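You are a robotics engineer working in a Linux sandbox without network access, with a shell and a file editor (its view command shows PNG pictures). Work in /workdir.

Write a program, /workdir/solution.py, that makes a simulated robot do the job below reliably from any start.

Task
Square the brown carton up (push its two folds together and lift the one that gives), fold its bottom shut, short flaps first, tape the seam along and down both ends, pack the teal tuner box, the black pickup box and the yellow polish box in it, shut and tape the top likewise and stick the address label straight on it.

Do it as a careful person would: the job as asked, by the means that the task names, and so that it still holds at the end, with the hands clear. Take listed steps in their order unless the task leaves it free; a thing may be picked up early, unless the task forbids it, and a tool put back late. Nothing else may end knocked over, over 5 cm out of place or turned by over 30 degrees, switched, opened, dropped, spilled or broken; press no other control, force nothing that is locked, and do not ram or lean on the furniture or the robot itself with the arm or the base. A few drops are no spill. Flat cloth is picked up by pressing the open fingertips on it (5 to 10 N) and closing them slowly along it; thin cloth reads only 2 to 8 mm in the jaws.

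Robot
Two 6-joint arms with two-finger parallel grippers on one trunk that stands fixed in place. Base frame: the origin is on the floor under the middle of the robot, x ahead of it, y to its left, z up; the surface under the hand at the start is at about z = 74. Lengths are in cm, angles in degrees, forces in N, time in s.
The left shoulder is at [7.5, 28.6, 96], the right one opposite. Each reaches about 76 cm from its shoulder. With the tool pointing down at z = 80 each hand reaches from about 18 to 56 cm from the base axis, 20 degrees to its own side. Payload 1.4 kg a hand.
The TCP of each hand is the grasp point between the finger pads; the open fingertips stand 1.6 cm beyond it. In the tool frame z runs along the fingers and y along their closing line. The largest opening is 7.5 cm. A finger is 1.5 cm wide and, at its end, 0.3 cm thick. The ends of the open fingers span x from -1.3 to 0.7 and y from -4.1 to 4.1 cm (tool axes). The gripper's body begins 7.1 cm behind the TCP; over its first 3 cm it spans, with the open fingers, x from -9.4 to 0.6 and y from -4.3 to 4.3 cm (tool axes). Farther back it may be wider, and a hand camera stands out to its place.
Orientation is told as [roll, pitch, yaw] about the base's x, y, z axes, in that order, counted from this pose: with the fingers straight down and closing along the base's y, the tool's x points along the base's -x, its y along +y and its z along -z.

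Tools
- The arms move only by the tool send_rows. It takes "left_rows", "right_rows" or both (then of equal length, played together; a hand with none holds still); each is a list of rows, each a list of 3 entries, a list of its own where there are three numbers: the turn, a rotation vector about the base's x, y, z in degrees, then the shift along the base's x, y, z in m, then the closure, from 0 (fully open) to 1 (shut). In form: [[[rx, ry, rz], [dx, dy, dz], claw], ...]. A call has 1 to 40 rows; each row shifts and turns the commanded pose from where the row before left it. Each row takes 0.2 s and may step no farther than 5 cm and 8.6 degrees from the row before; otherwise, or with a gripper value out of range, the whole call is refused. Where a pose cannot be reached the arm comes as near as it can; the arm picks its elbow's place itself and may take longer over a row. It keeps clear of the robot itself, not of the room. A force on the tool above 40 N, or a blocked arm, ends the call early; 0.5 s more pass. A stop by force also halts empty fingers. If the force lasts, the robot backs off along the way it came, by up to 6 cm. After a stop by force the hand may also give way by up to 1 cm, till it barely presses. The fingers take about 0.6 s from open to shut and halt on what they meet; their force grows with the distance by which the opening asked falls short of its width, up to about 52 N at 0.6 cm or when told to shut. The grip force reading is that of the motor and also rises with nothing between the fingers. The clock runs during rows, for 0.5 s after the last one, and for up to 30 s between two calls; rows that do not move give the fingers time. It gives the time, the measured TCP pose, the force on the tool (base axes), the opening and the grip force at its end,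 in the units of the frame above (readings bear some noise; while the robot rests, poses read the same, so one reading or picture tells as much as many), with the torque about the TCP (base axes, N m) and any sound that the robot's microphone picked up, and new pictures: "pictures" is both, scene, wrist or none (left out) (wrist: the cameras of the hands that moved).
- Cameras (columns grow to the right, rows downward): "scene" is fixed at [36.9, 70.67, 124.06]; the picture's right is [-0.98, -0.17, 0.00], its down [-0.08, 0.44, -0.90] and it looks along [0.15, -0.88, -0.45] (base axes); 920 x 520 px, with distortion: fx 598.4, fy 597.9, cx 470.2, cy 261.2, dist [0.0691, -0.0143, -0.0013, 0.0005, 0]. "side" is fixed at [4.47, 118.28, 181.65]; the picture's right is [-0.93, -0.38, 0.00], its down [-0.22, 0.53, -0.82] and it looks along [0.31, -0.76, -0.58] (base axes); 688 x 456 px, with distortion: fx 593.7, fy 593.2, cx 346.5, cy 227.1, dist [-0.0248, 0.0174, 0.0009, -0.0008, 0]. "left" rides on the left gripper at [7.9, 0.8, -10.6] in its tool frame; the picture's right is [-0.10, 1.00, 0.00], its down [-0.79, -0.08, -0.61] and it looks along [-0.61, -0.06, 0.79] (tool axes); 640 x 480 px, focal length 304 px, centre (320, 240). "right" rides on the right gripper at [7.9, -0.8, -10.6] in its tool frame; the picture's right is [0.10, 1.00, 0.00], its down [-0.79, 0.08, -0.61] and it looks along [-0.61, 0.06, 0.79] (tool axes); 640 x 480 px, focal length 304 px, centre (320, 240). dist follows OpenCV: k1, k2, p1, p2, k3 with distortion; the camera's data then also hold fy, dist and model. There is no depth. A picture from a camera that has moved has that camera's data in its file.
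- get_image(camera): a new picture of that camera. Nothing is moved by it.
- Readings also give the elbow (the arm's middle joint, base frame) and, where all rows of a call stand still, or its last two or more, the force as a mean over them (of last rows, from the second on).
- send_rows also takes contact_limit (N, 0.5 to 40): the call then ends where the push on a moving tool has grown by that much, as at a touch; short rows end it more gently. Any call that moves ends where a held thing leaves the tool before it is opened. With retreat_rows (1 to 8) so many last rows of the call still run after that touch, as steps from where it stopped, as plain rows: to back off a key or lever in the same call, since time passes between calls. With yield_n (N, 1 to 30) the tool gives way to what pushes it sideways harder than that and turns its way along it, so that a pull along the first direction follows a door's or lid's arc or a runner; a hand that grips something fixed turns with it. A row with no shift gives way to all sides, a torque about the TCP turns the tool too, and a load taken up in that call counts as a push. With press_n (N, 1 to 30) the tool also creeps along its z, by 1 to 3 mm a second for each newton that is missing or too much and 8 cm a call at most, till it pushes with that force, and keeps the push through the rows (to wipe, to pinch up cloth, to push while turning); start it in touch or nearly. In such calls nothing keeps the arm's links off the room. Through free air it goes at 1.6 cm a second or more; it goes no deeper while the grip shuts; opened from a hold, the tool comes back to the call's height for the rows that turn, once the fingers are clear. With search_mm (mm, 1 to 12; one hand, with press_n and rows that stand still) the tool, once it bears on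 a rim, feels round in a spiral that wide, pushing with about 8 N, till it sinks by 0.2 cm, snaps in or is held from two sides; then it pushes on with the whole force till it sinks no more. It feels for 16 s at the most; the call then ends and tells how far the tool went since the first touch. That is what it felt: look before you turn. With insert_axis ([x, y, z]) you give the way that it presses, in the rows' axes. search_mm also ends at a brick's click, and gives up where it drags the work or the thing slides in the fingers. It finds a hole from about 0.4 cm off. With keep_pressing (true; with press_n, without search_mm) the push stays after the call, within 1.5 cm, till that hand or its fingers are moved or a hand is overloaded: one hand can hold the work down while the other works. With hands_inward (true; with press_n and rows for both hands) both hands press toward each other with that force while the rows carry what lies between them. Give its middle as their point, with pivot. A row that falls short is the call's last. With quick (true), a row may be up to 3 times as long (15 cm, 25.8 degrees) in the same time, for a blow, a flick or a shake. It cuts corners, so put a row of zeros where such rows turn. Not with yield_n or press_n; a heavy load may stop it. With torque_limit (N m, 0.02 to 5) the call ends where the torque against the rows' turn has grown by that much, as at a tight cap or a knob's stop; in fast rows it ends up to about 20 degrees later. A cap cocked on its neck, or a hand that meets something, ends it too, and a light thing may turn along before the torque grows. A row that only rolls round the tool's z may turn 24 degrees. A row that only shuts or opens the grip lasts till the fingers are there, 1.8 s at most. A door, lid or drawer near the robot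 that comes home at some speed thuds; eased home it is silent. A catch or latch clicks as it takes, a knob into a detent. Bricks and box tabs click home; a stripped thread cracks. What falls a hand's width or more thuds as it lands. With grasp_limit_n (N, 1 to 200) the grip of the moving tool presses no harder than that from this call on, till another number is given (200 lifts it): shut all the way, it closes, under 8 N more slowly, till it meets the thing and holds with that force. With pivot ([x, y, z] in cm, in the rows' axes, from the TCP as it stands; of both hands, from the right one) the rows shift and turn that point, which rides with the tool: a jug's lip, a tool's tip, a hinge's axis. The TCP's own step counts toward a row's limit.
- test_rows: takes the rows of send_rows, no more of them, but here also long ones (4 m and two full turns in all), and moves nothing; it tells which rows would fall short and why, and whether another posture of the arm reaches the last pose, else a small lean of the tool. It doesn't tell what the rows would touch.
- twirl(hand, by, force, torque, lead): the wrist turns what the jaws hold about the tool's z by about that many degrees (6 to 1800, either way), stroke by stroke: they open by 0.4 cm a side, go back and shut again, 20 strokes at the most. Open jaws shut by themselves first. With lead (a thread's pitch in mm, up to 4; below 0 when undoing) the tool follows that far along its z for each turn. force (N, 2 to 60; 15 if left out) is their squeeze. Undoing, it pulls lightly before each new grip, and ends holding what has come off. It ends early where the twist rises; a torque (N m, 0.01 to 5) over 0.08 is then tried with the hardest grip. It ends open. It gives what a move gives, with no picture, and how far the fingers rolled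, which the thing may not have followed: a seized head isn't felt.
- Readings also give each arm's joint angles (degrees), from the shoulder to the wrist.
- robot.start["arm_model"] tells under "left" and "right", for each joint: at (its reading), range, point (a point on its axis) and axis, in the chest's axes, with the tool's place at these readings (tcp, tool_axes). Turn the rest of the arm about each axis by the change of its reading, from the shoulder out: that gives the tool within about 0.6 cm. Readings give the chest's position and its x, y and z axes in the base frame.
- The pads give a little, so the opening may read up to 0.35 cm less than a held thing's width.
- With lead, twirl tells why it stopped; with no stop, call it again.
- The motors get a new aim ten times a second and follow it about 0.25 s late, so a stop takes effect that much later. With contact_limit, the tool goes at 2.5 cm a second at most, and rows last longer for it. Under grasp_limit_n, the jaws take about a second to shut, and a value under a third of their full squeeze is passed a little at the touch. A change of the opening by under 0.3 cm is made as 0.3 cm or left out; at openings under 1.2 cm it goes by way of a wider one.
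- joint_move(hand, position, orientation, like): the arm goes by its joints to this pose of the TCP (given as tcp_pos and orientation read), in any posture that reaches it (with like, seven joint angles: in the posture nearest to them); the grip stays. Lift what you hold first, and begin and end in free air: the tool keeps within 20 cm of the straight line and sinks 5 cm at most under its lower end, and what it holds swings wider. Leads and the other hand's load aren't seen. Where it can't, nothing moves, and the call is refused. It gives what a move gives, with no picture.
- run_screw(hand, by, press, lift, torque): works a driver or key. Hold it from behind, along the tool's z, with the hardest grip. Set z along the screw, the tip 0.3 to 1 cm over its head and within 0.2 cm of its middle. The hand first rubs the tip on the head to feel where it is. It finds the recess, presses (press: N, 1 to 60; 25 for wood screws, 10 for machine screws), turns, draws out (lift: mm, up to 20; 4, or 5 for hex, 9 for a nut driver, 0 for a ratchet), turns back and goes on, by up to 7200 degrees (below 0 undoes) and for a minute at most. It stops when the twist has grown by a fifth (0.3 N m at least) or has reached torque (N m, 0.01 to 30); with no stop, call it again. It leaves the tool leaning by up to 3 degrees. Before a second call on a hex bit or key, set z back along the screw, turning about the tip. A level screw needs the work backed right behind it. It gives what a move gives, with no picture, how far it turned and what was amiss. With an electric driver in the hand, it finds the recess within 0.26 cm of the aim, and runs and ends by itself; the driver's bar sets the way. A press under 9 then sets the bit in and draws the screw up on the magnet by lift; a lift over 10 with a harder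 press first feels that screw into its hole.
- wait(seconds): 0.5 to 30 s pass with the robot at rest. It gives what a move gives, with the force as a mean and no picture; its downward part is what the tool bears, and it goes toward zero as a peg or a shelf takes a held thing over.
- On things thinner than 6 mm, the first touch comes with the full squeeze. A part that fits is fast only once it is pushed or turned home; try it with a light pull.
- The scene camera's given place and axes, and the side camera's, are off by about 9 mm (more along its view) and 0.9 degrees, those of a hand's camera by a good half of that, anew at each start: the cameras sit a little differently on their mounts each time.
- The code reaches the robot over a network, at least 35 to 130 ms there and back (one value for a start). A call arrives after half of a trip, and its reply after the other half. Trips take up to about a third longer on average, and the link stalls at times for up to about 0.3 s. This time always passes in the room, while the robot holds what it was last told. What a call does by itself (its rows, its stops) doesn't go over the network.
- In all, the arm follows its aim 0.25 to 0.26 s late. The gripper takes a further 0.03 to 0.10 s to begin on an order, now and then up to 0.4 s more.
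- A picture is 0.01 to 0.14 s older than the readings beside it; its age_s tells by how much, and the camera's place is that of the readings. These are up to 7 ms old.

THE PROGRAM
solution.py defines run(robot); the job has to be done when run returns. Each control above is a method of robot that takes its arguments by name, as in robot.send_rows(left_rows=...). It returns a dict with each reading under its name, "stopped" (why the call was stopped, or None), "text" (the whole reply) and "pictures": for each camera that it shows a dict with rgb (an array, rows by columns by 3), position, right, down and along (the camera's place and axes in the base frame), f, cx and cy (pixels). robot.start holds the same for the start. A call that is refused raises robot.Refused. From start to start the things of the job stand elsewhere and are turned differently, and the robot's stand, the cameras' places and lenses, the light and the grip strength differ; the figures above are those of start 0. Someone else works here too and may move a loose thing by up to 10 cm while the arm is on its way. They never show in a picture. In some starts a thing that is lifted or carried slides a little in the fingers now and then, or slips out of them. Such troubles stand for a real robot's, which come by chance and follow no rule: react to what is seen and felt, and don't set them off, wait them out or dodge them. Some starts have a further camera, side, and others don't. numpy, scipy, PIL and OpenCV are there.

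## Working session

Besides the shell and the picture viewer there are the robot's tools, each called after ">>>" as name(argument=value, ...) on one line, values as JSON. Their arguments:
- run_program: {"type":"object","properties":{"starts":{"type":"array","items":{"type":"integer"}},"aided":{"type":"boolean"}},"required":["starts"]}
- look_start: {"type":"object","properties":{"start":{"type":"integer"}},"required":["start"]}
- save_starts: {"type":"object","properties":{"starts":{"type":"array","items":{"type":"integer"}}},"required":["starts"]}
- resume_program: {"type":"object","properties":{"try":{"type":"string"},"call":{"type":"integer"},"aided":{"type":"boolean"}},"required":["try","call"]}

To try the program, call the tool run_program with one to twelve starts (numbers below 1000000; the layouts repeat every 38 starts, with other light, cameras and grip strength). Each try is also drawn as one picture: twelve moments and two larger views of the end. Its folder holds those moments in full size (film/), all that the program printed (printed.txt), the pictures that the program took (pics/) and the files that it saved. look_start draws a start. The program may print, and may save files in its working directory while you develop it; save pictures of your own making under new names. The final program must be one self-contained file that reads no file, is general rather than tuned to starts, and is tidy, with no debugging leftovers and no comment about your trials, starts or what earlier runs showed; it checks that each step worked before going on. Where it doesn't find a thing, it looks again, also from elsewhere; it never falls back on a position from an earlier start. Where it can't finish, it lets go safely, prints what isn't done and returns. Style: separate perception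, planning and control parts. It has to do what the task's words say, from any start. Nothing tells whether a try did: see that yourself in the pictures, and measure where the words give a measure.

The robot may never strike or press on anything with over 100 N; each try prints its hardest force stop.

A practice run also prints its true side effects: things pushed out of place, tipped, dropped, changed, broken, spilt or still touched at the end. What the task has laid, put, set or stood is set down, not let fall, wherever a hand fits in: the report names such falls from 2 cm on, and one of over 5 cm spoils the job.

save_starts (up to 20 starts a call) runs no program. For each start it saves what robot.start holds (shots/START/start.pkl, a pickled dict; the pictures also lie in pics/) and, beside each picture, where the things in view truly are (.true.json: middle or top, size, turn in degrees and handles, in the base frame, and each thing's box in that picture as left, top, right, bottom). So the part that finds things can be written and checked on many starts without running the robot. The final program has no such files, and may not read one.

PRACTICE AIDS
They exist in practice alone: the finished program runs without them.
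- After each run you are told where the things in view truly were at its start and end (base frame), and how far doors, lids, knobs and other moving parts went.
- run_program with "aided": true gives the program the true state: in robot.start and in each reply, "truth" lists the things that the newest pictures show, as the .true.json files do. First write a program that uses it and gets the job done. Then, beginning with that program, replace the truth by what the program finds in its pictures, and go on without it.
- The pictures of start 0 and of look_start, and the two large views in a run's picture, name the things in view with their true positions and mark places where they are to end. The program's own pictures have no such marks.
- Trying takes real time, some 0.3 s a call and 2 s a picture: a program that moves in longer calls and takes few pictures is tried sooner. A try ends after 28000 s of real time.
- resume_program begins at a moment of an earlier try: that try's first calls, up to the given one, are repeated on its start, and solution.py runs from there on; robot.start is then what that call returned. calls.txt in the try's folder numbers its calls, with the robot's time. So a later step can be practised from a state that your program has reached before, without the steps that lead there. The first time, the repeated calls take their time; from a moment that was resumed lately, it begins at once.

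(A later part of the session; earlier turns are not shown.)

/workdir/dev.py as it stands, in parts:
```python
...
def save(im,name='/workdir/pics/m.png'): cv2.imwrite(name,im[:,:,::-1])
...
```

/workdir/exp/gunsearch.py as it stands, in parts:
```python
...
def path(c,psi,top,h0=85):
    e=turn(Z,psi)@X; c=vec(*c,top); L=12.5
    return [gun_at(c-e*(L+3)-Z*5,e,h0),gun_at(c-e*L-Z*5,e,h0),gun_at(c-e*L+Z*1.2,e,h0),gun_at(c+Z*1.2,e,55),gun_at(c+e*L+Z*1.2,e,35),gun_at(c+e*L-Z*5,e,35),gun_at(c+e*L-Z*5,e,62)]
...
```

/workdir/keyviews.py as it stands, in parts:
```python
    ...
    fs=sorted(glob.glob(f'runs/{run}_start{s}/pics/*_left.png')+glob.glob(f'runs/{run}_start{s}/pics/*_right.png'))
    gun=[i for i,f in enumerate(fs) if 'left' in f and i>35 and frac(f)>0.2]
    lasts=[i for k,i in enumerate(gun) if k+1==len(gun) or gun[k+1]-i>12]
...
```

View /workdir/pics/own167.png

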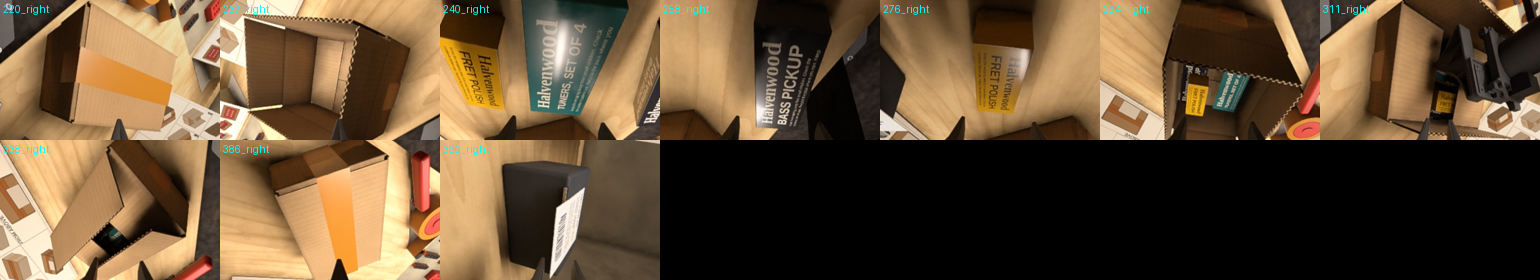

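>>> run_program(starts=[172,173,174,175,176,177,178,179,180,181])

```text
start 172: the program ran to its end; ended at 848 s after 413 calls; force stops 0; side effects: none; picture: runs/105_start172/film.png
truly, at the start (base frame, cm): brown carton middle [46.3, 10.9, 74.2], turned -95.0 degrees; teal tuner box middle [48.0, -22.8, 76.0], turned 132.0 degrees; brown carton inside top [41.8, 11.3, 82.3], turned -95.0 degrees; black pickup box middle [36.4, -26.8, 75.7], turned -86.0 degrees; yellow polish box middle [47.8, -36.4, 75.7], turned 148.0 degrees; address label middle [65.4, -28.4, 81.5], turned -115.0 degrees; brown carton back bottom flap middle [35.7, -4.1, 75.1], turned to 0.0 degrees (shut 90.0, open 0.0); brown carton right bottom flap middle [35.8, -7.2, 74.5], turned to -0.0 degrees (shut 90.0, open 0.0); brown carton front bottom flap middle [37.2, 11.8, 74.2], turned to 0.0 degrees (shut 90.0, open 0.0); brown carton left bottom flap middle [37.9, 14.7, 74.8], turned to 0.0 degrees (shut 90.0, open 0.0); brown carton right wall middle [44.5, -8.0, 74.5], turned to 2.0 degrees (shut 90.0, open 0.0); brown carton back wall middle [44.8, -5.0, 75.1], turned to 178.0 degrees (shut 90.0, open 0.0); brown carton left wall middle [46.6, 13.9, 74.8], turned to 2.0 degrees (shut 90.0, open 0.0); brown carton right top flap middle [53.2, -8.8, 74.5], turned to -0.0 degrees (shut 90.0, open 0.0); brown carton back top flap middle [53.9, -5.8, 75.1], turned to 0.0 degrees (shut 90.0, open 0.0); brown carton front top flap middle [55.4, 10.1, 74.2], turned to 0.0 degrees (shut 90.0, open 0.0)
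truly, at the end (base frame, cm): brown carton middle [48.3, -7.7, 79.2], turned -143.0 degrees; teal tuner box middle [43.1, 3.2, 76.7], turned -147.0 degrees; brown carton inside top [43.4, -1.1, 74.8], turned -143.0 degrees; black pickup box middle [48.3, -3.0, 76.4], turned -143.0 degrees; yellow polish box middle [48.7, -1.5, 79.9], turned -143.0 degrees; address label middle [41.3, 0.9, 84.5], turned -53.0 degrees; red tape gun middle [45.1, 32.4, 76.9], turned 6.0 degrees; brown carton right top flap middle [37.6, -5.4, 83.9], turned to 89.9 degrees (shut 90.0, open 0.0); grey bar magnet middle [37.5, 48.5, 74.4], turned -90.0 degrees; brown carton right wall middle [34.4, -7.9, 79.2], turned to 89.5 degrees (shut 90.0, open 0.0); grey bar magnet middle [42.5, 48.5, 74.4], turned -90.0 degrees; brown carton back wall middle [38.4, 5.3, 79.2], turned to 90.5 degrees (shut 90.0, open 0.0); brown carton back top flap middle [40.8, 2.1, 84.3], turned to 90.2 degrees (shut 90.0, open 0.0); brown carton front top flap middle [45.8, -4.4, 84.3], turned to 90.2 degrees (shut 90.0, open 0.0); wound coil middle [49.0, 48.0, 74.7], turned -90.0 degrees; brown carton left top flap middle [49.1, 3.1, 83.9], turned to 89.9 degrees (shut 90.0, open 0.0)
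truly, parts that move: brown carton back bottom flap turns from 90 (shut) to 0 (open) degrees: 0 at the start, -2.2 to 90.3 on the way, 90 at the end; brown carton right bottom flap turns from 90 (shut) to 0 (open) degrees: -0 at the start, -0.3 to 103.8 on the way, 89.7 at the end; brown carton front bottom flap turns from 90 (shut) to 0 (open) degrees: 0 at the start, -1.5 to 90.3 on the way, 90 at the end; brown carton left bottom flap turns from 90 (shut) to 0 (open) degrees: 0 at the start, 0 to 93.3 on the way, 89.7 at the end; brown carton right wall turns from 90 (shut) to 0 (open) degrees: 2 at the start, 2 to 135.1 on the way, 89.5 at the end; brown carton back wall turns from 90 (shut) to 0 (open) degrees: 178 at the start, 45 to 178 on the way, 90.5 at the end; brown carton left wall turns from 90 (shut) to 0 (open) degrees: 2 at the start, 2 to 135.1 on the way, 89.5 at the end; brown carton right top flap turns from 90 (shut) to 0 (open) degrees: -0 at the start, -1.2 to 100.5 on the way, 89.9 at the end
The carton is packed, taped and labelled.

start 173: the program ran to its end; ended at 886 s after 440 calls; force stops 0; side effects: none; picture: runs/105_start173/film.png
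truly, at the start (base frame, cm): brown carton middle [28.2, 2.7, 74.2], turned -83.0 degrees; teal tuner box middle [36.8, -33.7, 76.0], turned 84.0 degrees; brown carton inside top [23.8, 2.2, 82.3], turned -83.0 degrees; black pickup box middle [22.4, -34.4, 75.7], turned -83.0 degrees; yellow polish box middle [44.6, -28.1, 75.7], turned -83.0 degrees; address label middle [56.3, -40.8, 81.5], turned -64.0 degrees; brown carton left wall middle [27.8, 5.7, 74.8], turned to 2.0 degrees (shut 90.0, open 0.0); brown carton left bottom flap middle [19.2, 4.6, 74.8], turned to 0.0 degrees (shut 90.0, open 0.0); brown carton front bottom flap middle [19.2, 1.6, 74.2], turned to 0.0 degrees (shut 90.0, open 0.0); brown carton left top flap middle [36.5, 6.8, 74.8], turned to 0.0 degrees (shut 90.0, open 0.0); brown carton front top flap middle [37.3, 3.9, 74.2], turned to 0.0 degrees (shut 90.0, open 0.0); brown carton back wall middle [30.3, -13.1, 75.1], turned to 178.0 degrees (shut 90.0, open 0.0); brown carton back bottom flap middle [21.2, -14.3, 75.1], turned to 0.0 degrees (shut 90.0, open 0.0); brown carton back top flap middle [39.3, -12.0, 75.1], turned to 0.0 degrees (shut 90.0, open 0.0); brown carton right bottom flap middle [22.0, -17.2, 74.5], turned to -0.0 degrees (shut 90.0, open 0.0); red tape gun middle [35.6, 24.2, 76.9], turned 0.0 degrees
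truly, at the end (base frame, cm): brown carton middle [45.6, -5.3, 79.2], turned -140.0 degrees; teal tuner box middle [40.9, 6.2, 76.7], turned 40.0 degrees; brown carton inside top [40.3, 0.9, 74.8], turned -140.0 degrees; black pickup box middle [45.5, -0.7, 76.4], turned 42.0 degrees; yellow polish box middle [45.6, 0.7, 79.9], turned -139.0 degrees; address label middle [42.2, -1.4, 84.5], turned -49.0 degrees; red tape gun middle [35.8, 24.1, 76.9], turned 0.0 degrees; grey bar magnet middle [32.5, 38.5, 74.4], turned -90.0 degrees; grey bar magnet middle [27.5, 38.5, 74.4], turned -90.0 degrees; wound coil middle [39.0, 38.0, 74.7], turned -90.0 degrees; wound coil middle [45.0, 38.0, 74.7], turned -90.0 degrees; brown carton back top flap middle [37.6, 4.0, 84.3], turned to 90.1 degrees (shut 90.0, open 0.0); brown carton right top flap middle [34.8, -3.7, 83.9], turned to 89.9 degrees (shut 90.0, open 0.0); brown carton back wall middle [34.9, 7.1, 79.2], turned to 90.6 degrees (shut 90.0, open 0.0); brown carton right wall middle [31.7, -6.3, 79.2], turned to 89.4 degrees (shut 90.0, open 0.0); brown carton left top flap middle [45.7, 5.5, 83.9], turned to 89.9 degrees (shut 90.0, open 0.0)
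truly, parts that move: brown carton left wall turns from 90 (shut) to 0 (open) degrees: 2 at the start, 2 to 135.1 on the way, 89.4 at the end; brown carton left bottom flap turns from 90 (shut) to 0 (open) degrees: 0 at the start, 0 to 94.1 on the way, 89.7 at the end; brown carton front bottom flap turns from 90 (shut) to 0 (open) degrees: 0 at the start, -1.4 to 90.3 on the way, 90 at the end; brown carton left top flap turns from 90 (shut) to 0 (open) degrees: 0 at the start, 0 to 93.1 on the way, 89.9 at the end; brown carton front top flap turns from 90 (shut) to 0 (open) degrees: 0 at the start, 0 to 90.3 on the way, 90.2 at the end; brown carton back wall turns from 90 (shut) to 0 (open) degrees: 178 at the start, 45 to 178 on the way, 90.6 at the end; brown carton back bottom flap turns from 90 (shut) to 0 (open) degrees: 0 at the start, -2.1 to 90.3 on the way, 90 at the end; brown carton back top flap turns from 90 (shut) to 0 (open) degrees: 0 at the start, -2.8 to 90.3 on the way, 90.1 at the end
The carton is packed, taped and labelled.

start 174: the program ran to its end; ended at 863 s after 412 calls; force stops 0; side effects: none; picture: runs/105_start174/film.png
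truly, at the start (base frame, cm): brown carton middle [46.5, 10.5, 74.2], turned -90.0 degrees; teal tuner box middle [43.0, -27.0, 76.0], turned -90.0 degrees; brown carton inside top [42.0, 10.5, 82.3], turned -90.0 degrees; black pickup box middle [31.5, -32.2, 75.7], turned 77.0 degrees; yellow polish box middle [51.7, -36.0, 75.7], turned 14.0 degrees; address label middle [63.5, -28.0, 81.5], turned -90.0 degrees; brown carton front bottom flap middle [37.4, 10.5, 74.2], turned to 0.0 degrees (shut 90.0, open 0.0); brown carton left bottom flap middle [37.8, 13.5, 74.8], turned to 0.0 degrees (shut 90.0, open 0.0); brown carton right bottom flap middle [37.8, -8.5, 74.5], turned to -0.0 degrees (shut 90.0, open 0.0); brown carton back bottom flap middle [37.4, -5.5, 75.1], turned to 0.0 degrees (shut 90.0, open 0.0); brown carton back wall middle [46.5, -5.5, 75.1], turned to 178.0 degrees (shut 90.0, open 0.0); brown carton left wall middle [46.5, 13.5, 74.8], turned to 2.0 degrees (shut 90.0, open 0.0); brown carton back top flap middle [55.6, -5.5, 75.1], turned to 0.0 degrees (shut 90.0, open 0.0); brown carton left top flap middle [55.2, 13.5, 74.8], turned to 0.0 degrees (shut 90.0, open 0.0); brown carton front top flap middle [55.6, 10.5, 74.2], turned to 0.0 degrees (shut 90.0, open 0.0); label feeder middle [66.1, -28.0, 77.7], turned -90.0 degrees
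truly, at the end (base frame, cm): brown carton middle [48.2, -6.9, 79.2], turned -143.0 degrees; teal tuner box middle [42.8, 4.0, 76.7], turned 34.0 degrees; brown carton inside top [43.3, -0.4, 74.8], turned -143.0 degrees; black pickup box middle [49.1, -1.5, 76.4], turned -143.0 degrees; yellow polish box middle [48.7, -1.2, 79.9], turned 37.0 degrees; address label middle [41.2, 2.2, 84.5], turned -53.0 degrees; brown carton right top flap middle [37.5, -4.8, 83.9], turned to 89.9 degrees (shut 90.0, open 0.0); grey bar magnet middle [37.5, 48.5, 74.4], turned -90.0 degrees; red tape gun middle [48.8, 31.9, 76.9], turned 5.0 degrees; brown carton right wall middle [34.3, -7.3, 79.2], turned to 89.3 degrees (shut 90.0, open 0.0); grey bar magnet middle [42.5, 48.5, 74.4], turned -90.0 degrees; brown carton back wall middle [38.2, 6.0, 79.2], turned to 90.7 degrees (shut 90.0, open 0.0); brown carton back top flap middle [40.6, 2.7, 84.3], turned to 90.1 degrees (shut 90.0, open 0.0); brown carton front top flap middle [45.8, -3.7, 84.3], turned to 90.2 degrees (shut 90.0, open 0.0); wound coil middle [49.0, 48.0, 74.7], turned -90.0 degrees; brown carton left top flap middle [48.9, 3.8, 83.9], turned to 89.9 degrees (shut 90.0, open 0.0)
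truly, parts that move: brown carton front bottom flap turns from 90 (shut) to 0 (open) degrees: 0 at the start, -1.4 to 90.3 on the way, 90 at the end; brown carton left bottom flap turns from 90 (shut) to 0 (open) degrees: 0 at the start, 0 to 94.9 on the way, 89.7 at the end; brown carton right bottom flap turns from 90 (shut) to 0 (open) degrees: -0 at the start, -0 to 100.9 on the way, 89.9 at the end; brown carton back bottom flap turns from 90 (shut) to 0 (open) degrees: 0 at the start, -2.1 to 90.3 on the way, 90 at the end; brown carton back wall turns from 90 (shut) to 0 (open) degrees: 178 at the start, 45 to 178 on the way, 90.7 at the end; brown carton left wall turns from 90 (shut) to 0 (open) degrees: 2 at the start, 2 to 135.1 on the way, 89.3 at the end; brown carton back top flap turns from 90 (shut) to 0 (open) degrees: 0 at the start, -3.4 to 90.3 on the way, 90.1 at the end; brown carton left top flap turns from 90 (shut) to 0 (open) degrees: 0 at the start, 0 to 93.6 on the way, 89.9 at the end
The carton is packed, taped and labelled.

start 175: the program ran to its end; ended at 841 s after 400 calls; force stops 0; side effects: none; picture: runs/105_start175/film.png
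truly, at the start (base frame, cm): brown carton middle [48.6, 13.3, 74.2], turned -108.0 degrees; teal tuner box middle [45.4, -24.7, 76.0], turned 99.0 degrees; brown carton inside top [44.4, 14.7, 82.3], turned -108.0 degrees; black pickup box middle [36.3, -30.2, 75.7], turned 101.0 degrees; yellow polish box middle [55.9, -26.7, 75.7], turned 70.0 degrees; address label middle [66.4, -29.6, 81.5], turned -68.0 degrees; brown carton back bottom flap middle [35.0, 0.9, 75.1], turned to 0.0 degrees (shut 90.0, open 0.0); brown carton right bottom flap middle [34.5, -2.1, 74.5], turned to -0.0 degrees (shut 90.0, open 0.0); brown carton right wall middle [42.8, -4.8, 74.5], turned to 2.0 degrees (shut 90.0, open 0.0); brown carton front bottom flap middle [39.9, 16.1, 74.2], turned to 0.0 degrees (shut 90.0, open 0.0); brown carton left bottom flap middle [41.2, 18.9, 74.8], turned to 0.0 degrees (shut 90.0, open 0.0); brown carton back wall middle [43.7, -1.9, 75.1], turned to 178.0 degrees (shut 90.0, open 0.0); brown carton right top flap middle [51.1, -7.4, 74.5], turned to -0.0 degrees (shut 90.0, open 0.0); brown carton back top flap middle [52.4, -4.7, 75.1], turned to 0.0 degrees (shut 90.0, open 0.0); brown carton left wall middle [49.5, 16.2, 74.8], turned to 2.0 degrees (shut 90.0, open 0.0); brown carton front top flap middle [57.3, 10.5, 74.2], turned to 0.0 degrees (shut 90.0, open 0.0)
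truly, at the end (base frame, cm): brown carton middle [47.9, -7.1, 79.2], turned -144.0 degrees; teal tuner box middle [44.5, 5.3, 76.7], turned 32.0 degrees; brown carton inside top [43.1, -0.5, 74.8], turned -144.0 degrees; black pickup box middle [48.1, -2.5, 76.4], turned 35.0 degrees; yellow polish box middle [48.0, -1.2, 79.9], turned 36.0 degrees; address label middle [40.8, 2.1, 84.5], turned -54.0 degrees; brown carton right top flap middle [37.3, -4.6, 83.9], turned to 89.7 degrees (shut 90.0, open 0.0); grey bar magnet middle [37.5, 48.5, 74.4], turned -90.0 degrees; brown carton right wall middle [34.0, -7.0, 79.2], turned to 89.7 degrees (shut 90.0, open 0.0); grey bar magnet middle [42.5, 48.5, 74.4], turned -90.0 degrees; red tape gun middle [51.5, 34.7, 76.9], turned 0.0 degrees; brown carton back top flap middle [40.6, 2.8, 84.3], turned to 90.0 degrees (shut 90.0, open 0.0); brown carton back wall middle [38.2, 6.1, 79.2], turned to 90.3 degrees (shut 90.0, open 0.0); brown carton front top flap middle [45.5, -3.8, 84.3], turned to 90.0 degrees (shut 90.0, open 0.0); wound coil middle [49.0, 48.0, 74.7], turned -90.0 degrees; brown carton left top flap middle [48.8, 3.7, 83.9], turned to 89.7 degrees (shut 90.0, open 0.0)
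truly, parts that move: brown carton back bottom flap turns from 90 (shut) to 0 (open) degrees: 0 at the start, -2.2 to 90.3 on the way, 90 at the end; brown carton right bottom flap turns from 90 (shut) to 0 (open) degrees: -0 at the start, -0 to 101.3 on the way, 89.7 at the end; brown carton right wall turns from 90 (shut) to 0 (open) degrees: 2 at the start, 2 to 135.1 on the way, 89.7 at the end; brown carton front bottom flap turns from 90 (shut) to 0 (open) degrees: 0 at the start, -1.5 to 90.3 on the way, 90 at the end; brown carton left bottom flap turns from 90 (shut) to 0 (open) degrees: 0 at the start, 0 to 94.2 on the way, 89.7 at the end; brown carton back wall turns from 90 (shut) to 0 (open) degrees: 178 at the start, 45 to 178 on the way, 90.3 at the end; brown carton right top flap turns from 90 (shut) to 0 (open) degrees: -0 at the start, -1.5 to 97.1 on the way, 89.7 at the end; brown carton back top flap turns from 90 (shut) to 0 (open) degrees: 0 at the start, -1.5 to 90.3 on the way, 90 at the end
The carton is packed, taped and labelled.

start 176: the program ran to its end; ended at 816 s after 381 calls; force stops 0; side effects: none; picture: runs/105_start176/film.png
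truly, at the start (base frame, cm): brown carton middle [42.1, 11.4, 74.2], turned -88.0 degrees; teal tuner box middle [42.4, -23.8, 76.0], turned -90.0 degrees; brown carton inside top [37.6, 11.2, 82.3], turned -88.0 degrees; black pickup box middle [32.7, -33.0, 75.7], turned -76.0 degrees; yellow polish box middle [51.8, -18.1, 75.7], turned -177.0 degrees; address label middle [58.0, -34.3, 81.5], turned -96.0 degrees; brown carton right bottom flap middle [33.9, -7.9, 74.5], turned to -0.0 degrees (shut 90.0, open 0.0); brown carton back bottom flap middle [33.4, -4.9, 75.1], turned to 0.0 degrees (shut 90.0, open 0.0); brown carton left bottom flap middle [33.2, 14.1, 74.8], turned to 0.0 degrees (shut 90.0, open 0.0); brown carton front bottom flap middle [32.9, 11.1, 74.2], turned to 0.0 degrees (shut 90.0, open 0.0); brown carton right wall middle [42.6, -7.6, 74.5], turned to 2.0 degrees (shut 90.0, open 0.0); brown carton back wall middle [42.6, -4.6, 75.1], turned to 178.0 degrees (shut 90.0, open 0.0); brown carton left wall middle [42.0, 14.4, 74.8], turned to 2.0 degrees (shut 90.0, open 0.0); brown carton right top flap middle [51.4, -7.4, 74.5], turned to -0.0 degrees (shut 90.0, open 0.0); brown carton back top flap middle [51.7, -4.3, 75.1], turned to 0.0 degrees (shut 90.0, open 0.0); label feeder middle [60.6, -34.6, 77.7], turned -96.0 degrees
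truly, at the end (base frame, cm): brown carton middle [48.2, -7.9, 79.2], turned -143.0 degrees; teal tuner box middle [44.1, 4.2, 76.7], turned -145.0 degrees; brown carton inside top [43.3, -1.4, 74.8], turned -143.0 degrees; yellow polish box middle [48.3, -1.9, 79.9], turned -143.0 degrees; address label middle [40.9, 1.1, 84.5], turned -52.0 degrees; brown carton right top flap middle [37.5, -5.7, 83.9], turned to 89.9 degrees (shut 90.0, open 0.0); brown carton right wall middle [34.3, -8.1, 79.2], turned to 89.4 degrees (shut 90.0, open 0.0); grey bar magnet middle [37.5, 48.5, 74.4], turned -90.0 degrees; grey bar magnet middle [42.5, 48.5, 74.4], turned -90.0 degrees; red tape gun middle [52.5, 34.3, 76.9], turned 4.0 degrees; brown carton back wall middle [38.2, 5.1, 79.2], turned to 90.6 degrees (shut 90.0, open 0.0); brown carton front top flap middle [45.8, -4.6, 84.3], turned to 90.2 degrees (shut 90.0, open 0.0); brown carton back top flap middle [40.7, 1.9, 84.3], turned to 90.1 degrees (shut 90.0, open 0.0); wound coil middle [49.0, 48.0, 74.7], turned -90.0 degrees; brown carton left top flap middle [48.9, 2.9, 83.9], turned to 89.9 degrees (shut 90.0, open 0.0); label feeder middle [60.6, -34.6, 77.7], turned -96.0 degrees
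truly, parts that move: brown carton right bottom flap turns from 90 (shut) to 0 (open) degrees: -0 at the start, -0 to 102.3 on the way, 89.9 at the end; brown carton back bottom flap turns from 90 (shut) to 0 (open) degrees: 0 at the start, -2.1 to 90.3 on the way, 90 at the end; brown carton left bottom flap turns from 90 (shut) to 0 (open) degrees: 0 at the start, 0 to 93 on the way, 89.7 at the end; brown carton front bottom flap turns from 90 (shut) to 0 (open) degrees: 0 at the start, -1.5 to 90.3 on the way, 90 at the end; brown carton right wall turns from 90 (shut) to 0 (open) degrees: 2 at the start, 2 to 89.5 on the way, 89.4 at the end; brown carton back wall turns from 90 (shut) to 0 (open) degrees: 178 at the start, 45 to 178 on the way, 90.6 at the end; brown carton left wall turns from 90 (shut) to 0 (open) degrees: 2 at the start, 2 to 135.1 on the way, 89.4 at the end; brown carton right top flap turns from 90 (shut) to 0 (open) degrees: -0 at the start, -0.7 to 100.8 on the way, 89.9 at the end
The carton is packed, taped and labelled.

start 177: the program ran to its end; ended at 973 s after 473 calls; force stops 1, the hardest at 45 N; side effects: none; picture: runs/105_start177/film.png
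truly, at the start (base frame, cm): brown carton middle [41.5, 10.5, 74.2], turned -90.0 degrees; teal tuner box middle [38.0, -27.0, 76.0], turned -90.0 degrees; brown carton inside top [37.0, 10.5, 82.3], turned -90.0 degrees; black pickup box middle [28.5, -35.8, 75.7], turned 125.0 degrees; yellow polish box middle [49.0, -30.5, 75.7], turned 178.0 degrees; address label middle [58.5, -28.0, 81.5], turned -90.0 degrees; brown carton back bottom flap middle [32.4, -5.5, 75.1], turned to 0.0 degrees (shut 90.0, open 0.0); brown carton front bottom flap middle [32.4, 10.5, 74.2], turned to 0.0 degrees (shut 90.0, open 0.0); brown carton left bottom flap middle [32.8, 13.5, 74.8], turned to 0.0 degrees (shut 90.0, open 0.0); brown carton right bottom flap middle [32.8, -8.5, 74.5], turned to -0.0 degrees (shut 90.0, open 0.0); brown carton back wall middle [41.5, -5.5, 75.1], turned to 178.0 degrees (shut 90.0, open 0.0); brown carton right wall middle [41.5, -8.5, 74.5], turned to 2.0 degrees (shut 90.0, open 0.0); brown carton left wall middle [41.5, 13.5, 74.8], turned to 2.0 degrees (shut 90.0, open 0.0); brown carton right top flap middle [50.2, -8.5, 74.5], turned to -0.0 degrees (shut 90.0, open 0.0); brown carton back top flap middle [50.6, -5.5, 75.1], turned to 0.0 degrees (shut 90.0, open 0.0); label feeder middle [61.1, -28.0, 77.7], turned -90.0 degrees
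truly, at the end (base frame, cm): brown carton middle [48.5, -7.4, 79.2], turned -144.0 degrees; teal tuner box middle [44.5, 4.7, 76.7], turned 35.0 degrees; brown carton inside top [43.7, -0.9, 74.8], turned -144.0 degrees; black pickup box middle [49.2, -2.1, 76.4], turned -144.0 degrees; yellow polish box middle [48.9, -1.5, 79.9], turned -144.0 degrees; address label middle [42.9, 1.9, 84.5], turned -53.0 degrees; red tape gun middle [43.8, 32.1, 76.9], turned 5.0 degrees; grey bar magnet middle [32.5, 48.5, 74.4], turned -90.0 degrees; grey bar magnet middle [37.5, 48.5, 74.4], turned -90.0 degrees; brown carton right top flap middle [37.8, -5.1, 83.9], turned to 89.9 degrees (shut 90.0, open 0.0); brown carton right wall middle [34.6, -7.5, 79.2], turned to 89.1 degrees (shut 90.0, open 0.0); wound coil middle [44.0, 48.0, 74.7], turned -90.0 degrees; brown carton back wall middle [38.6, 5.6, 79.2], turned to 90.9 degrees (shut 90.0, open 0.0); brown carton back top flap middle [41.0, 2.3, 84.3], turned to 90.2 degrees (shut 90.0, open 0.0); brown carton front top flap middle [46.1, -4.2, 84.3], turned to 90.2 degrees (shut 90.0, open 0.0); wound coil middle [50.0, 48.0, 74.7], turned -90.0 degrees
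truly, parts that move: brown carton back bottom flap turns from 90 (shut) to 0 (open) degrees: 0 at the start, -2.2 to 90.3 on the way, 90 at the end; brown carton front bottom flap turns from 90 (shut) to 0 (open) degrees: 0 at the start, -25.3 to 90.3 on the way, 90 at the end; brown carton left bottom flap turns from 90 (shut) to 0 (open) degrees: 0 at the start, 0 to 92.9 on the way, 89.7 at the end; brown carton right bottom flap turns from 90 (shut) to 0 (open) degrees: -0 at the start, -0.1 to 100.2 on the way, 89.9 at the end; brown carton back wall turns from 90 (shut) to 0 (open) degrees: 178 at the start, 45 to 178 on the way, 90.9 at the end; brown carton right wall turns from 90 (shut) to 0 (open) degrees: 2 at the start, 2 to 135.1 on the way, 89.1 at the end; brown carton left wall turns from 90 (shut) to 0 (open) degrees: 2 at the start, 2 to 135.1 on the way, 89.1 at the end; brown carton right top flap turns from 90 (shut) to 0 (open) degrees: -0 at the start, -1.6 to 96 on the way, 89.9 at the end
Beginning a step again: the left arm was stopped.
Beginning a step again: the left or right arm was stopped.
The carton is packed, taped and labelled.

start 178: the program ran to its end; ended at 830 s after 391 calls; force stops 0; side effects: none; picture: runs/105_start178/film.png
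truly, at the start (base frame, cm): brown carton middle [48.9, 8.4, 74.2], turned -89.0 degrees; teal tuner box middle [41.0, -24.3, 76.0], turned -85.0 degrees; brown carton inside top [44.4, 8.4, 82.3], turned -89.0 degrees; black pickup box middle [29.0, -30.2, 75.7], turned -84.0 degrees; yellow polish box middle [43.5, -38.1, 75.7], turned 173.0 degrees; address label middle [58.4, -30.9, 81.5], turned -71.0 degrees; brown carton front bottom flap middle [39.7, 8.3, 74.2], turned to 0.0 degrees (shut 90.0, open 0.0); brown carton left bottom flap middle [40.1, 11.3, 74.8], turned to 0.0 degrees (shut 90.0, open 0.0); brown carton back bottom flap middle [40.0, -7.7, 75.1], turned to 0.0 degrees (shut 90.0, open 0.0); brown carton left wall middle [48.8, 11.5, 74.8], turned to 2.0 degrees (shut 90.0, open 0.0); brown carton back wall middle [49.1, -7.5, 75.1], turned to 178.0 degrees (shut 90.0, open 0.0); label feeder middle [60.9, -30.1, 77.7], turned -71.0 degrees; brown carton back top flap middle [58.3, -7.4, 75.1], turned to 0.0 degrees (shut 90.0, open 0.0); brown carton left top flap middle [57.6, 11.6, 74.8], turned to 0.0 degrees (shut 90.0, open 0.0); brown carton front top flap middle [58.0, 8.6, 74.2], turned to 0.0 degrees (shut 90.0, open 0.0); red tape gun middle [45.4, 32.3, 76.9], turned -1.0 degrees
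truly, at the end (base frame, cm): brown carton middle [48.2, -7.2, 79.2], turned -142.0 degrees; teal tuner box middle [44.0, 5.0, 76.7], turned -144.0 degrees; brown carton inside top [43.2, -0.8, 74.8], turned -142.0 degrees; black pickup box middle [48.2, -2.1, 76.4], turned -142.0 degrees; address label middle [40.9, 1.5, 84.5], turned -51.0 degrees; red tape gun middle [45.0, 32.0, 76.9], turned -1.0 degrees; grey bar magnet middle [32.5, 48.5, 74.4], turned -90.0 degrees; brown carton right top flap middle [37.5, -5.2, 83.9], turned to 89.9 degrees (shut 90.0, open 0.0); grey bar magnet middle [37.5, 48.5, 74.4], turned -90.0 degrees; brown carton right wall middle [34.3, -7.7, 79.2], turned to 89.4 degrees (shut 90.0, open 0.0); wound coil middle [44.0, 48.0, 74.7], turned -90.0 degrees; brown carton back wall middle [38.0, 5.6, 79.2], turned to 90.6 degrees (shut 90.0, open 0.0); brown carton back top flap middle [40.5, 2.4, 84.3], turned to 90.1 degrees (shut 90.0, open 0.0); brown carton front top flap middle [45.7, -4.0, 84.3], turned to 90.2 degrees (shut 90.0, open 0.0); wound coil middle [50.0, 48.0, 74.7], turned -90.0 degrees; brown carton left top flap middle [48.7, 3.6, 83.9], turned to 89.9 degrees (shut 90.0, open 0.0)
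truly, parts that move: brown carton front bottom flap turns from 90 (shut) to 0 (open) degrees: 0 at the start, -1.4 to 90.3 on the way, 90 at the end; brown carton left bottom flap turns from 90 (shut) to 0 (open) degrees: 0 at the start, 0 to 94.7 on the way, 89.7 at the end; brown carton back bottom flap turns from 90 (shut) to 0 (open) degrees: 0 at the start, -2.5 to 90.3 on the way, 90 at the end; brown carton left wall turns from 90 (shut) to 0 (open) degrees: 2 at the start, 2 to 135.1 on the way, 89.4 at the end; brown carton back wall turns from 90 (shut) to 0 (open) degrees: 178 at the start, 45 to 178 on the way, 90.6 at the end; brown carton back top flap turns from 90 (shut) to 0 (open) degrees: 0 at the start, -3.3 to 90.3 on the way, 90.1 at the end; brown carton left top flap turns from 90 (shut) to 0 (open) degrees: 0 at the start, 0 to 94.6 on the way, 89.9 at the end; brown carton front top flap turns from 90 (shut) to 0 (open) degrees: 0 at the start, -0.3 to 90.3 on the way, 90.2 at the end
The carton is packed, taped and labelled.

start 179: the program ran to its end; ended at 820 s after 398 calls; force stops 0; side effects: none; picture: runs/105_start179/film.png
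truly, at the start (base frame, cm): brown carton middle [46.2, 12.1, 74.2], turned -91.0 degrees; teal tuner box middle [46.3, -24.5, 76.0], turned -15.0 degrees; brown carton inside top [41.7, 12.2, 82.3], turned -91.0 degrees; black pickup box middle [33.7, -33.7, 75.7], turned -110.0 degrees; yellow polish box middle [49.5, -34.7, 75.7], turned 4.0 degrees; address label middle [64.3, -33.8, 81.5], turned -93.0 degrees; brown carton front bottom flap middle [37.0, 12.3, 74.2], turned to 0.0 degrees (shut 90.0, open 0.0); brown carton left bottom flap middle [37.5, 15.3, 74.8], turned to 0.0 degrees (shut 90.0, open 0.0); brown carton back bottom flap middle [36.7, -3.6, 75.1], turned to 0.0 degrees (shut 90.0, open 0.0); brown carton left wall middle [46.2, 15.2, 74.8], turned to 2.0 degrees (shut 90.0, open 0.0); brown carton right bottom flap middle [37.0, -6.7, 74.5], turned to -0.0 degrees (shut 90.0, open 0.0); brown carton back wall middle [45.8, -3.8, 75.1], turned to 178.0 degrees (shut 90.0, open 0.0); brown carton right wall middle [45.8, -6.9, 74.5], turned to 2.0 degrees (shut 90.0, open 0.0); brown carton left top flap middle [55.0, 15.0, 74.8], turned to 0.0 degrees (shut 90.0, open 0.0); brown carton front top flap middle [55.3, 12.0, 74.2], turned to 0.0 degrees (shut 90.0, open 0.0); brown carton right top flap middle [54.5, -7.0, 74.5], turned to -0.0 degrees (shut 90.0, open 0.0)
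truly, at the end (base frame, cm): brown carton middle [47.8, -6.7, 79.2], turned -146.0 degrees; teal tuner box middle [44.6, 4.9, 76.7], turned 34.0 degrees; brown carton inside top [43.2, 0.0, 74.8], turned -146.0 degrees; black pickup box middle [48.6, -2.1, 76.4], turned 35.0 degrees; address label middle [41.1, 2.5, 84.5], turned -57.0 degrees; red tape gun middle [48.9, 31.0, 76.9], turned -1.0 degrees; grey bar magnet middle [37.5, 48.5, 74.4], turned -90.0 degrees; brown carton right top flap middle [37.3, -4.0, 83.9], turned to 89.9 degrees (shut 90.0, open 0.0); grey bar magnet middle [42.5, 48.5, 74.4], turned -90.0 degrees; brown carton right wall middle [33.9, -6.3, 79.2], turned to 89.5 degrees (shut 90.0, open 0.0); brown carton back wall middle [38.5, 6.7, 79.2], turned to 90.5 degrees (shut 90.0, open 0.0); brown carton back top flap middle [40.8, 3.4, 84.3], turned to 90.1 degrees (shut 90.0, open 0.0); wound coil middle [49.0, 48.0, 74.7], turned -90.0 degrees; brown carton front top flap middle [45.5, -3.4, 84.3], turned to 90.2 degrees (shut 90.0, open 0.0); brown carton left top flap middle [49.1, 4.0, 83.9], turned to 89.9 degrees (shut 90.0, open 0.0); wound coil middle [55.0, 48.0, 74.7], turned -90.0 degrees
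truly, parts that move: brown carton front bottom flap turns from 90 (shut) to 0 (open) degrees: 0 at the start, -1.5 to 90.3 on the way, 90 at the end; brown carton left bottom flap turns from 90 (shut) to 0 (open) degrees: 0 at the start, 0 to 93.1 on the way, 89.7 at the end; brown carton back bottom flap turns from 90 (shut) to 0 (open) degrees: 0 at the start, -2.1 to 90.3 on the way, 90 at the end; brown carton left wall turns from 90 (shut) to 0 (open) degrees: 2 at the start, 2 to 135.1 on the way, 89.5 at the end; brown carton right bottom flap turns from 90 (shut) to 0 (open) degrees: -0 at the start, -0 to 103 on the way, 89.9 at the end; brown carton back wall turns from 90 (shut) to 0 (open) degrees: 178 at the start, 45 to 178 on the way, 90.5 at the end; brown carton right wall turns from 90 (shut) to 0 (open) degrees: 2 at the start, 2 to 135.1 on the way, 89.5 at the end; brown carton left top flap turns from 90 (shut) to 0 (open) degrees: 0 at the start, 0 to 94.1 on the way, 89.9 at the end
The carton is packed, taped and labelled.

start 180: the program ran to its end; ended at 840 s after 414 calls; force stops 0; side effects: none; picture: runs/105_start180/film.png
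truly, at the start (base frame, cm): brown carton middle [37.8, 4.4, 74.2], turned -93.0 degrees; teal tuner box middle [34.6, -40.7, 76.0], turned 163.0 degrees; brown carton inside top [33.4, 4.6, 82.3], turned -93.0 degrees; black pickup box middle [31.8, -28.9, 75.7], turned -92.0 degrees; yellow polish box middle [45.7, -31.6, 75.7], turned -86.0 degrees; address label middle [55.2, -32.7, 81.5], turned -88.0 degrees; brown carton left bottom flap middle [29.3, 7.8, 74.8], turned to 0.0 degrees (shut 90.0, open 0.0); brown carton front bottom flap middle [28.7, 4.9, 74.2], turned to 0.0 degrees (shut 90.0, open 0.0); brown carton left wall middle [38.0, 7.4, 74.8], turned to 2.0 degrees (shut 90.0, open 0.0); brown carton right bottom flap middle [28.1, -14.1, 74.5], turned to -0.0 degrees (shut 90.0, open 0.0); brown carton right wall middle [36.8, -14.6, 74.5], turned to 2.0 degrees (shut 90.0, open 0.0); brown carton back bottom flap middle [27.8, -11.1, 75.1], turned to 0.0 degrees (shut 90.0, open 0.0); brown carton back wall middle [37.0, -11.6, 75.1], turned to 178.0 degrees (shut 90.0, open 0.0); brown carton back top flap middle [46.1, -12.1, 75.1], turned to 0.0 degrees (shut 90.0, open 0.0); brown carton left top flap middle [46.7, 6.9, 74.8], turned to 0.0 degrees (shut 90.0, open 0.0); brown carton front top flap middle [47.0, 3.8, 74.2], turned to 0.0 degrees (shut 90.0, open 0.0)
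truly, at the end (base frame, cm): brown carton middle [45.3, -6.0, 79.2], turned -140.0 degrees; teal tuner box middle [41.4, 6.2, 76.7], turned -144.0 degrees; brown carton inside top [40.1, 0.3, 74.8], turned -140.0 degrees; black pickup box middle [45.7, -1.2, 76.4], turned -141.0 degrees; yellow polish box middle [45.7, 0.1, 79.9], turned 40.0 degrees; address label middle [38.0, 2.6, 84.5], turned -51.0 degrees; red tape gun middle [36.1, 26.1, 76.9], turned 4.0 degrees; grey bar magnet middle [27.5, 43.5, 74.4], turned -90.0 degrees; grey bar magnet middle [32.5, 43.5, 74.4], turned -90.0 degrees; wound coil middle [39.0, 43.0, 74.7], turned -90.0 degrees; brown carton right top flap middle [34.5, -4.3, 83.9], turned to 89.9 degrees (shut 90.0, open 0.0); brown carton right wall middle [31.4, -6.9, 79.2], turned to 89.5 degrees (shut 90.0, open 0.0); wound coil middle [45.0, 43.0, 74.7], turned -90.0 degrees; brown carton back top flap middle [37.4, 3.4, 84.3], turned to 90.1 degrees (shut 90.0, open 0.0); brown carton back wall middle [34.8, 6.5, 79.2], turned to 90.5 degrees (shut 90.0, open 0.0); brown carton front top flap middle [42.7, -2.9, 84.3], turned to 90.2 degrees (shut 90.0, open 0.0)
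truly, parts that move: brown carton left bottom flap turns from 90 (shut) to 0 (open) degrees: 0 at the start, 0 to 94.8 on the way, 89.7 at the end; brown carton front bottom flap turns from 90 (shut) to 0 (open) degrees: 0 at the start, -1.4 to 90.3 on the way, 90 at the end; brown carton left wall turns from 90 (shut) to 0 (open) degrees: 2 at the start, 2 to 135.1 on the way, 89.5 at the end; brown carton right bottom flap turns from 90 (shut) to 0 (open) degrees: -0 at the start, -0 to 101.8 on the way, 89.8 at the end; brown carton right wall turns from 90 (shut) to 0 (open) degrees: 2 at the start, 2 to 135.1 on the way, 89.5 at the end; brown carton back bottom flap turns from 90 (shut) to 0 (open) degrees: 0 at the start, -2.1 to 90.3 on the way, 90 at the end; brown carton back wall turns from 90 (shut) to 0 (open) degrees: 178 at the start, 45 to 178 on the way, 90.5 at the end; brown carton back top flap turns from 90 (shut) to 0 (open) degrees: 0 at the start, -2.7 to 90.3 on the way, 90.1 at the end
The carton is packed, taped and labelled.

start 181: the program ran to its end; ended at 881 s after 419 calls; force stops 0; side effects: none; picture: runs/105_start181/film.png
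truly, at the start (base frame, cm): brown carton middle [46.2, 4.1, 74.2], turned -54.0 degrees; teal tuner box middle [53.9, -42.8, 76.0], turned -165.0 degrees; brown carton inside top [42.6, 1.5, 82.3], turned -54.0 degrees; black pickup box middle [39.1, -38.6, 75.7], turned 120.0 degrees; yellow polish box middle [54.2, -32.0, 75.7], turned -4.0 degrees; address label middle [67.8, -37.8, 81.5], turned -109.0 degrees; brown carton left bottom flap middle [37.3, 1.5, 74.8], turned to 0.0 degrees (shut 90.0, open 0.0); brown carton front bottom flap middle [38.8, -1.2, 74.2], turned to 0.0 degrees (shut 90.0, open 0.0); brown carton left wall middle [44.5, 6.6, 74.8], turned to 2.0 degrees (shut 90.0, open 0.0); brown carton back bottom flap middle [48.1, -14.2, 75.1], turned to 0.0 degrees (shut 90.0, open 0.0); brown carton right bottom flap middle [50.1, -16.4, 74.5], turned to -0.0 degrees (shut 90.0, open 0.0); brown carton left top flap middle [51.6, 11.7, 74.8], turned to 0.0 degrees (shut 90.0, open 0.0); brown carton front top flap middle [53.6, 9.4, 74.2], turned to 0.0 degrees (shut 90.0, open 0.0); brown carton back wall middle [55.5, -8.9, 75.1], turned to 178.0 degrees (shut 90.0, open 0.0); label feeder middle [70.2, -38.7, 77.7], turned -109.0 degrees; brown carton back top flap middle [62.9, -3.6, 75.1], turned to 0.0 degrees (shut 90.0, open 0.0)
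truly, at the end (base frame, cm): brown carton middle [47.7, -7.6, 79.2], turned -146.0 degrees; teal tuner box middle [43.0, 3.6, 76.7], turned -149.0 degrees; brown carton inside top [43.1, -0.8, 74.8], turned -146.0 degrees; yellow polish box middle [48.8, -1.5, 80.0], turned 35.0 degrees; address label middle [41.2, 1.7, 84.5], turned -56.0 degrees; grey bar magnet middle [42.5, 43.5, 74.4], turned -90.0 degrees; brown carton right top flap middle [37.1, -4.7, 83.9], turned to 89.9 degrees (shut 90.0, open 0.0); brown carton right wall middle [33.7, -7.0, 79.2], turned to 89.4 degrees (shut 90.0, open 0.0); brown carton back wall middle [38.4, 6.0, 79.2], turned to 90.6 degrees (shut 90.0, open 0.0); brown carton back top flap middle [40.7, 2.6, 84.3], turned to 90.1 degrees (shut 90.0, open 0.0); grey bar magnet middle [47.5, 43.5, 74.4], turned -90.0 degrees; red tape gun middle [52.3, 29.1, 76.9], turned 3.0 degrees; brown carton front top flap middle [45.4, -4.2, 84.3], turned to 90.2 degrees (shut 90.0, open 0.0); brown carton left top flap middle [49.0, 3.1, 83.9], turned to 89.9 degrees (shut 90.0, open 0.0); wound coil middle [54.0, 43.0, 74.7], turned -90.0 degrees; brown carton left wall middle [52.3, 5.4, 79.2], turned to 89.4 degrees (shut 90.0, open 0.0)
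truly, parts that move: brown carton left bottom flap turns from 90 (shut) to 0 (open) degrees: 0 at the start, 0 to 93.2 on the way, 89.7 at the end; brown carton front bottom flap turns from 90 (shut) to 0 (open) degrees: 0 at the start, -1.5 to 90.3 on the way, 90 at the end; brown carton left wall turns from 90 (shut) to 0 (open) degrees: 2 at the start, 2 to 135.1 on the way, 89.4 at the end; brown carton back bottom flap turns from 90 (shut) to 0 (open) degrees: 0 at the start, -2.1 to 90.3 on the way, 90 at the end; brown carton right bottom flap turns from 90 (shut) to 0 (open) degrees: -0 at the start, -1.1 to 104.6 on the way, 89.9 at the end; brown carton left top flap turns from 90 (shut) to 0 (open) degrees: 0 at the start, 0 to 93.8 on the way, 89.9 at the end; brown carton front top flap turns from 90 (shut) to 0 (open) degrees: 0 at the start, 0 to 90.3 on the way, 90.2 at the end; brown carton back wall turns from 90 (shut) to 0 (open) degrees: 178 at the start, 45 to 178 on the way, 90.6 at the end
Beginning a step again: the left or right arm was stopped.
The carton is packed, taped and labelled.
```

```bash
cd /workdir
sed -i 's/frac(f)>0.2\]/frac(f)>0.15]/' keyviews.py; python3 keyviews.py 105 172 173 174 175 176 177 178 179 180 181; for s in 177 181; do echo == $s; grep -v "send_rows$\|get_image$" runs/105_start$s/calls.txt | head; ls runs/105_start$s/film | tr '\n' ' '; done; for r in 103 104 105; do grep -H -v "s send_rows$\|s get_image$" runs/${r}_start*/calls.txt | cut -c1-200; done | head -20
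```

```text
== 177
00_0s.png 01_28s.png 02_88s.png 03_115s.png 04_150s.png 05_222s.png 06_283s.png 07_405s.png 08_506s.png 09_635s.png 10_877s.png 11_973s.png == 181
00_0s.png 01_28s.png 02_86s.png 03_115s.png 04_149s.png 05_214s.png 06_272s.png 07_388s.png 08_483s.png 09_598s.png 10_822s.png 11_881s.png 
```

View /workdir/pics/key172.png

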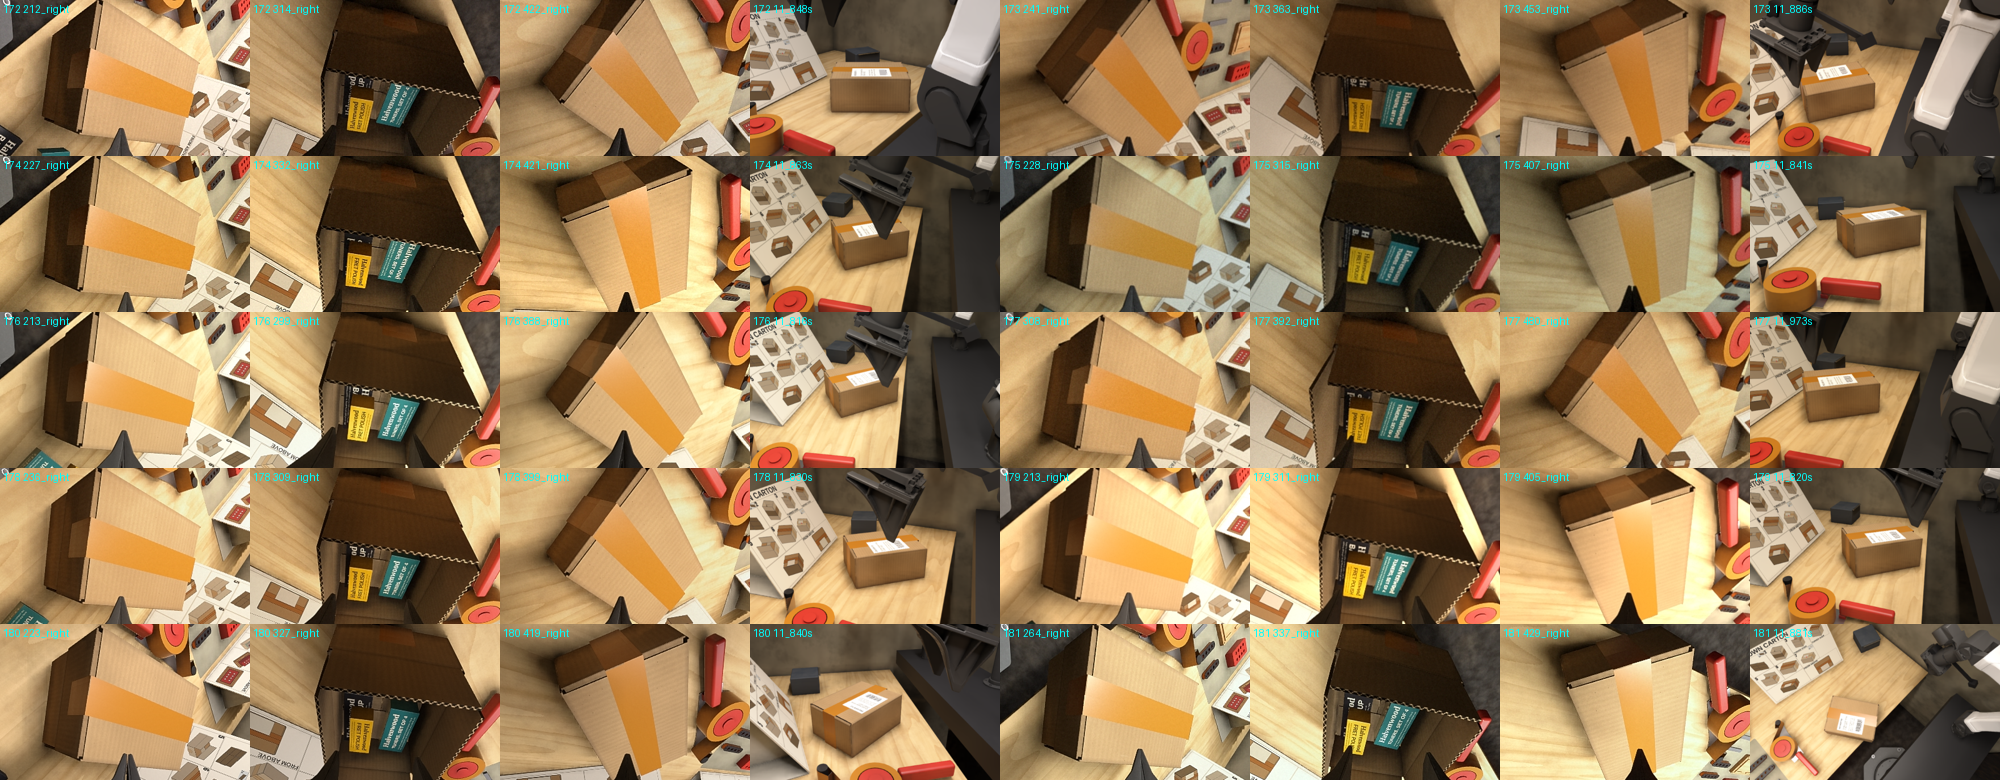

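```bash
cd /workdir && python3 - <<'EOF'
from PIL import Image, ImageDraw
import glob, os
sel=[]
for s,a,b in ((177,115,312),(181,160,266)):
    fs=[f for f in sorted(glob.glob(f'runs/105_start{s}/pics/*.png')) if a<=int(os.path.basename(f)[:3])<=b]
    sel+=[(s,f) for f in fs]
W,H=190,142
M=Image.new('RGB',(W*10,H*((len(sel)+9)//10)))
for i,(s,f) in enumerate(sel):
    im=Image.open(f).convert('RGB').resize((W,H)); ImageDraw.Draw(im).text((3,3),f'{s} '+os.path.basename(f)[:-4],fill='cyan'); M.paste(im,(W*(i%10),H*(i//10)))
M.save('pics/mis105.png'); print(M.size)
EOF
grep -n "was stopped" -B6 -A3 src/g_ctl.py | cut -c1-170
```

```text
(1900, 710)
97-        for k in range(calls):
98-            part = slice(k * count // calls, (k + 1) * count // calls)
99-            if not self.send({hand + "_rows": rows[hand][part] for hand in rows}, options):
100-                for hand in tracks:
101-                    self.opening[hand] = FULL_GAP * (1 - rows[hand][part][0][2])
102-                self.take_stock(tracks)
103:                raise Halted(f"the {' or '.join(tracks)} arm was stopped")
104-        for hand, track in tracks.items():
105-            self.command[hand], self.aim[hand] = commands[hand][-1], track[-1].changed(gap=self.opening[hand])
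106-
```

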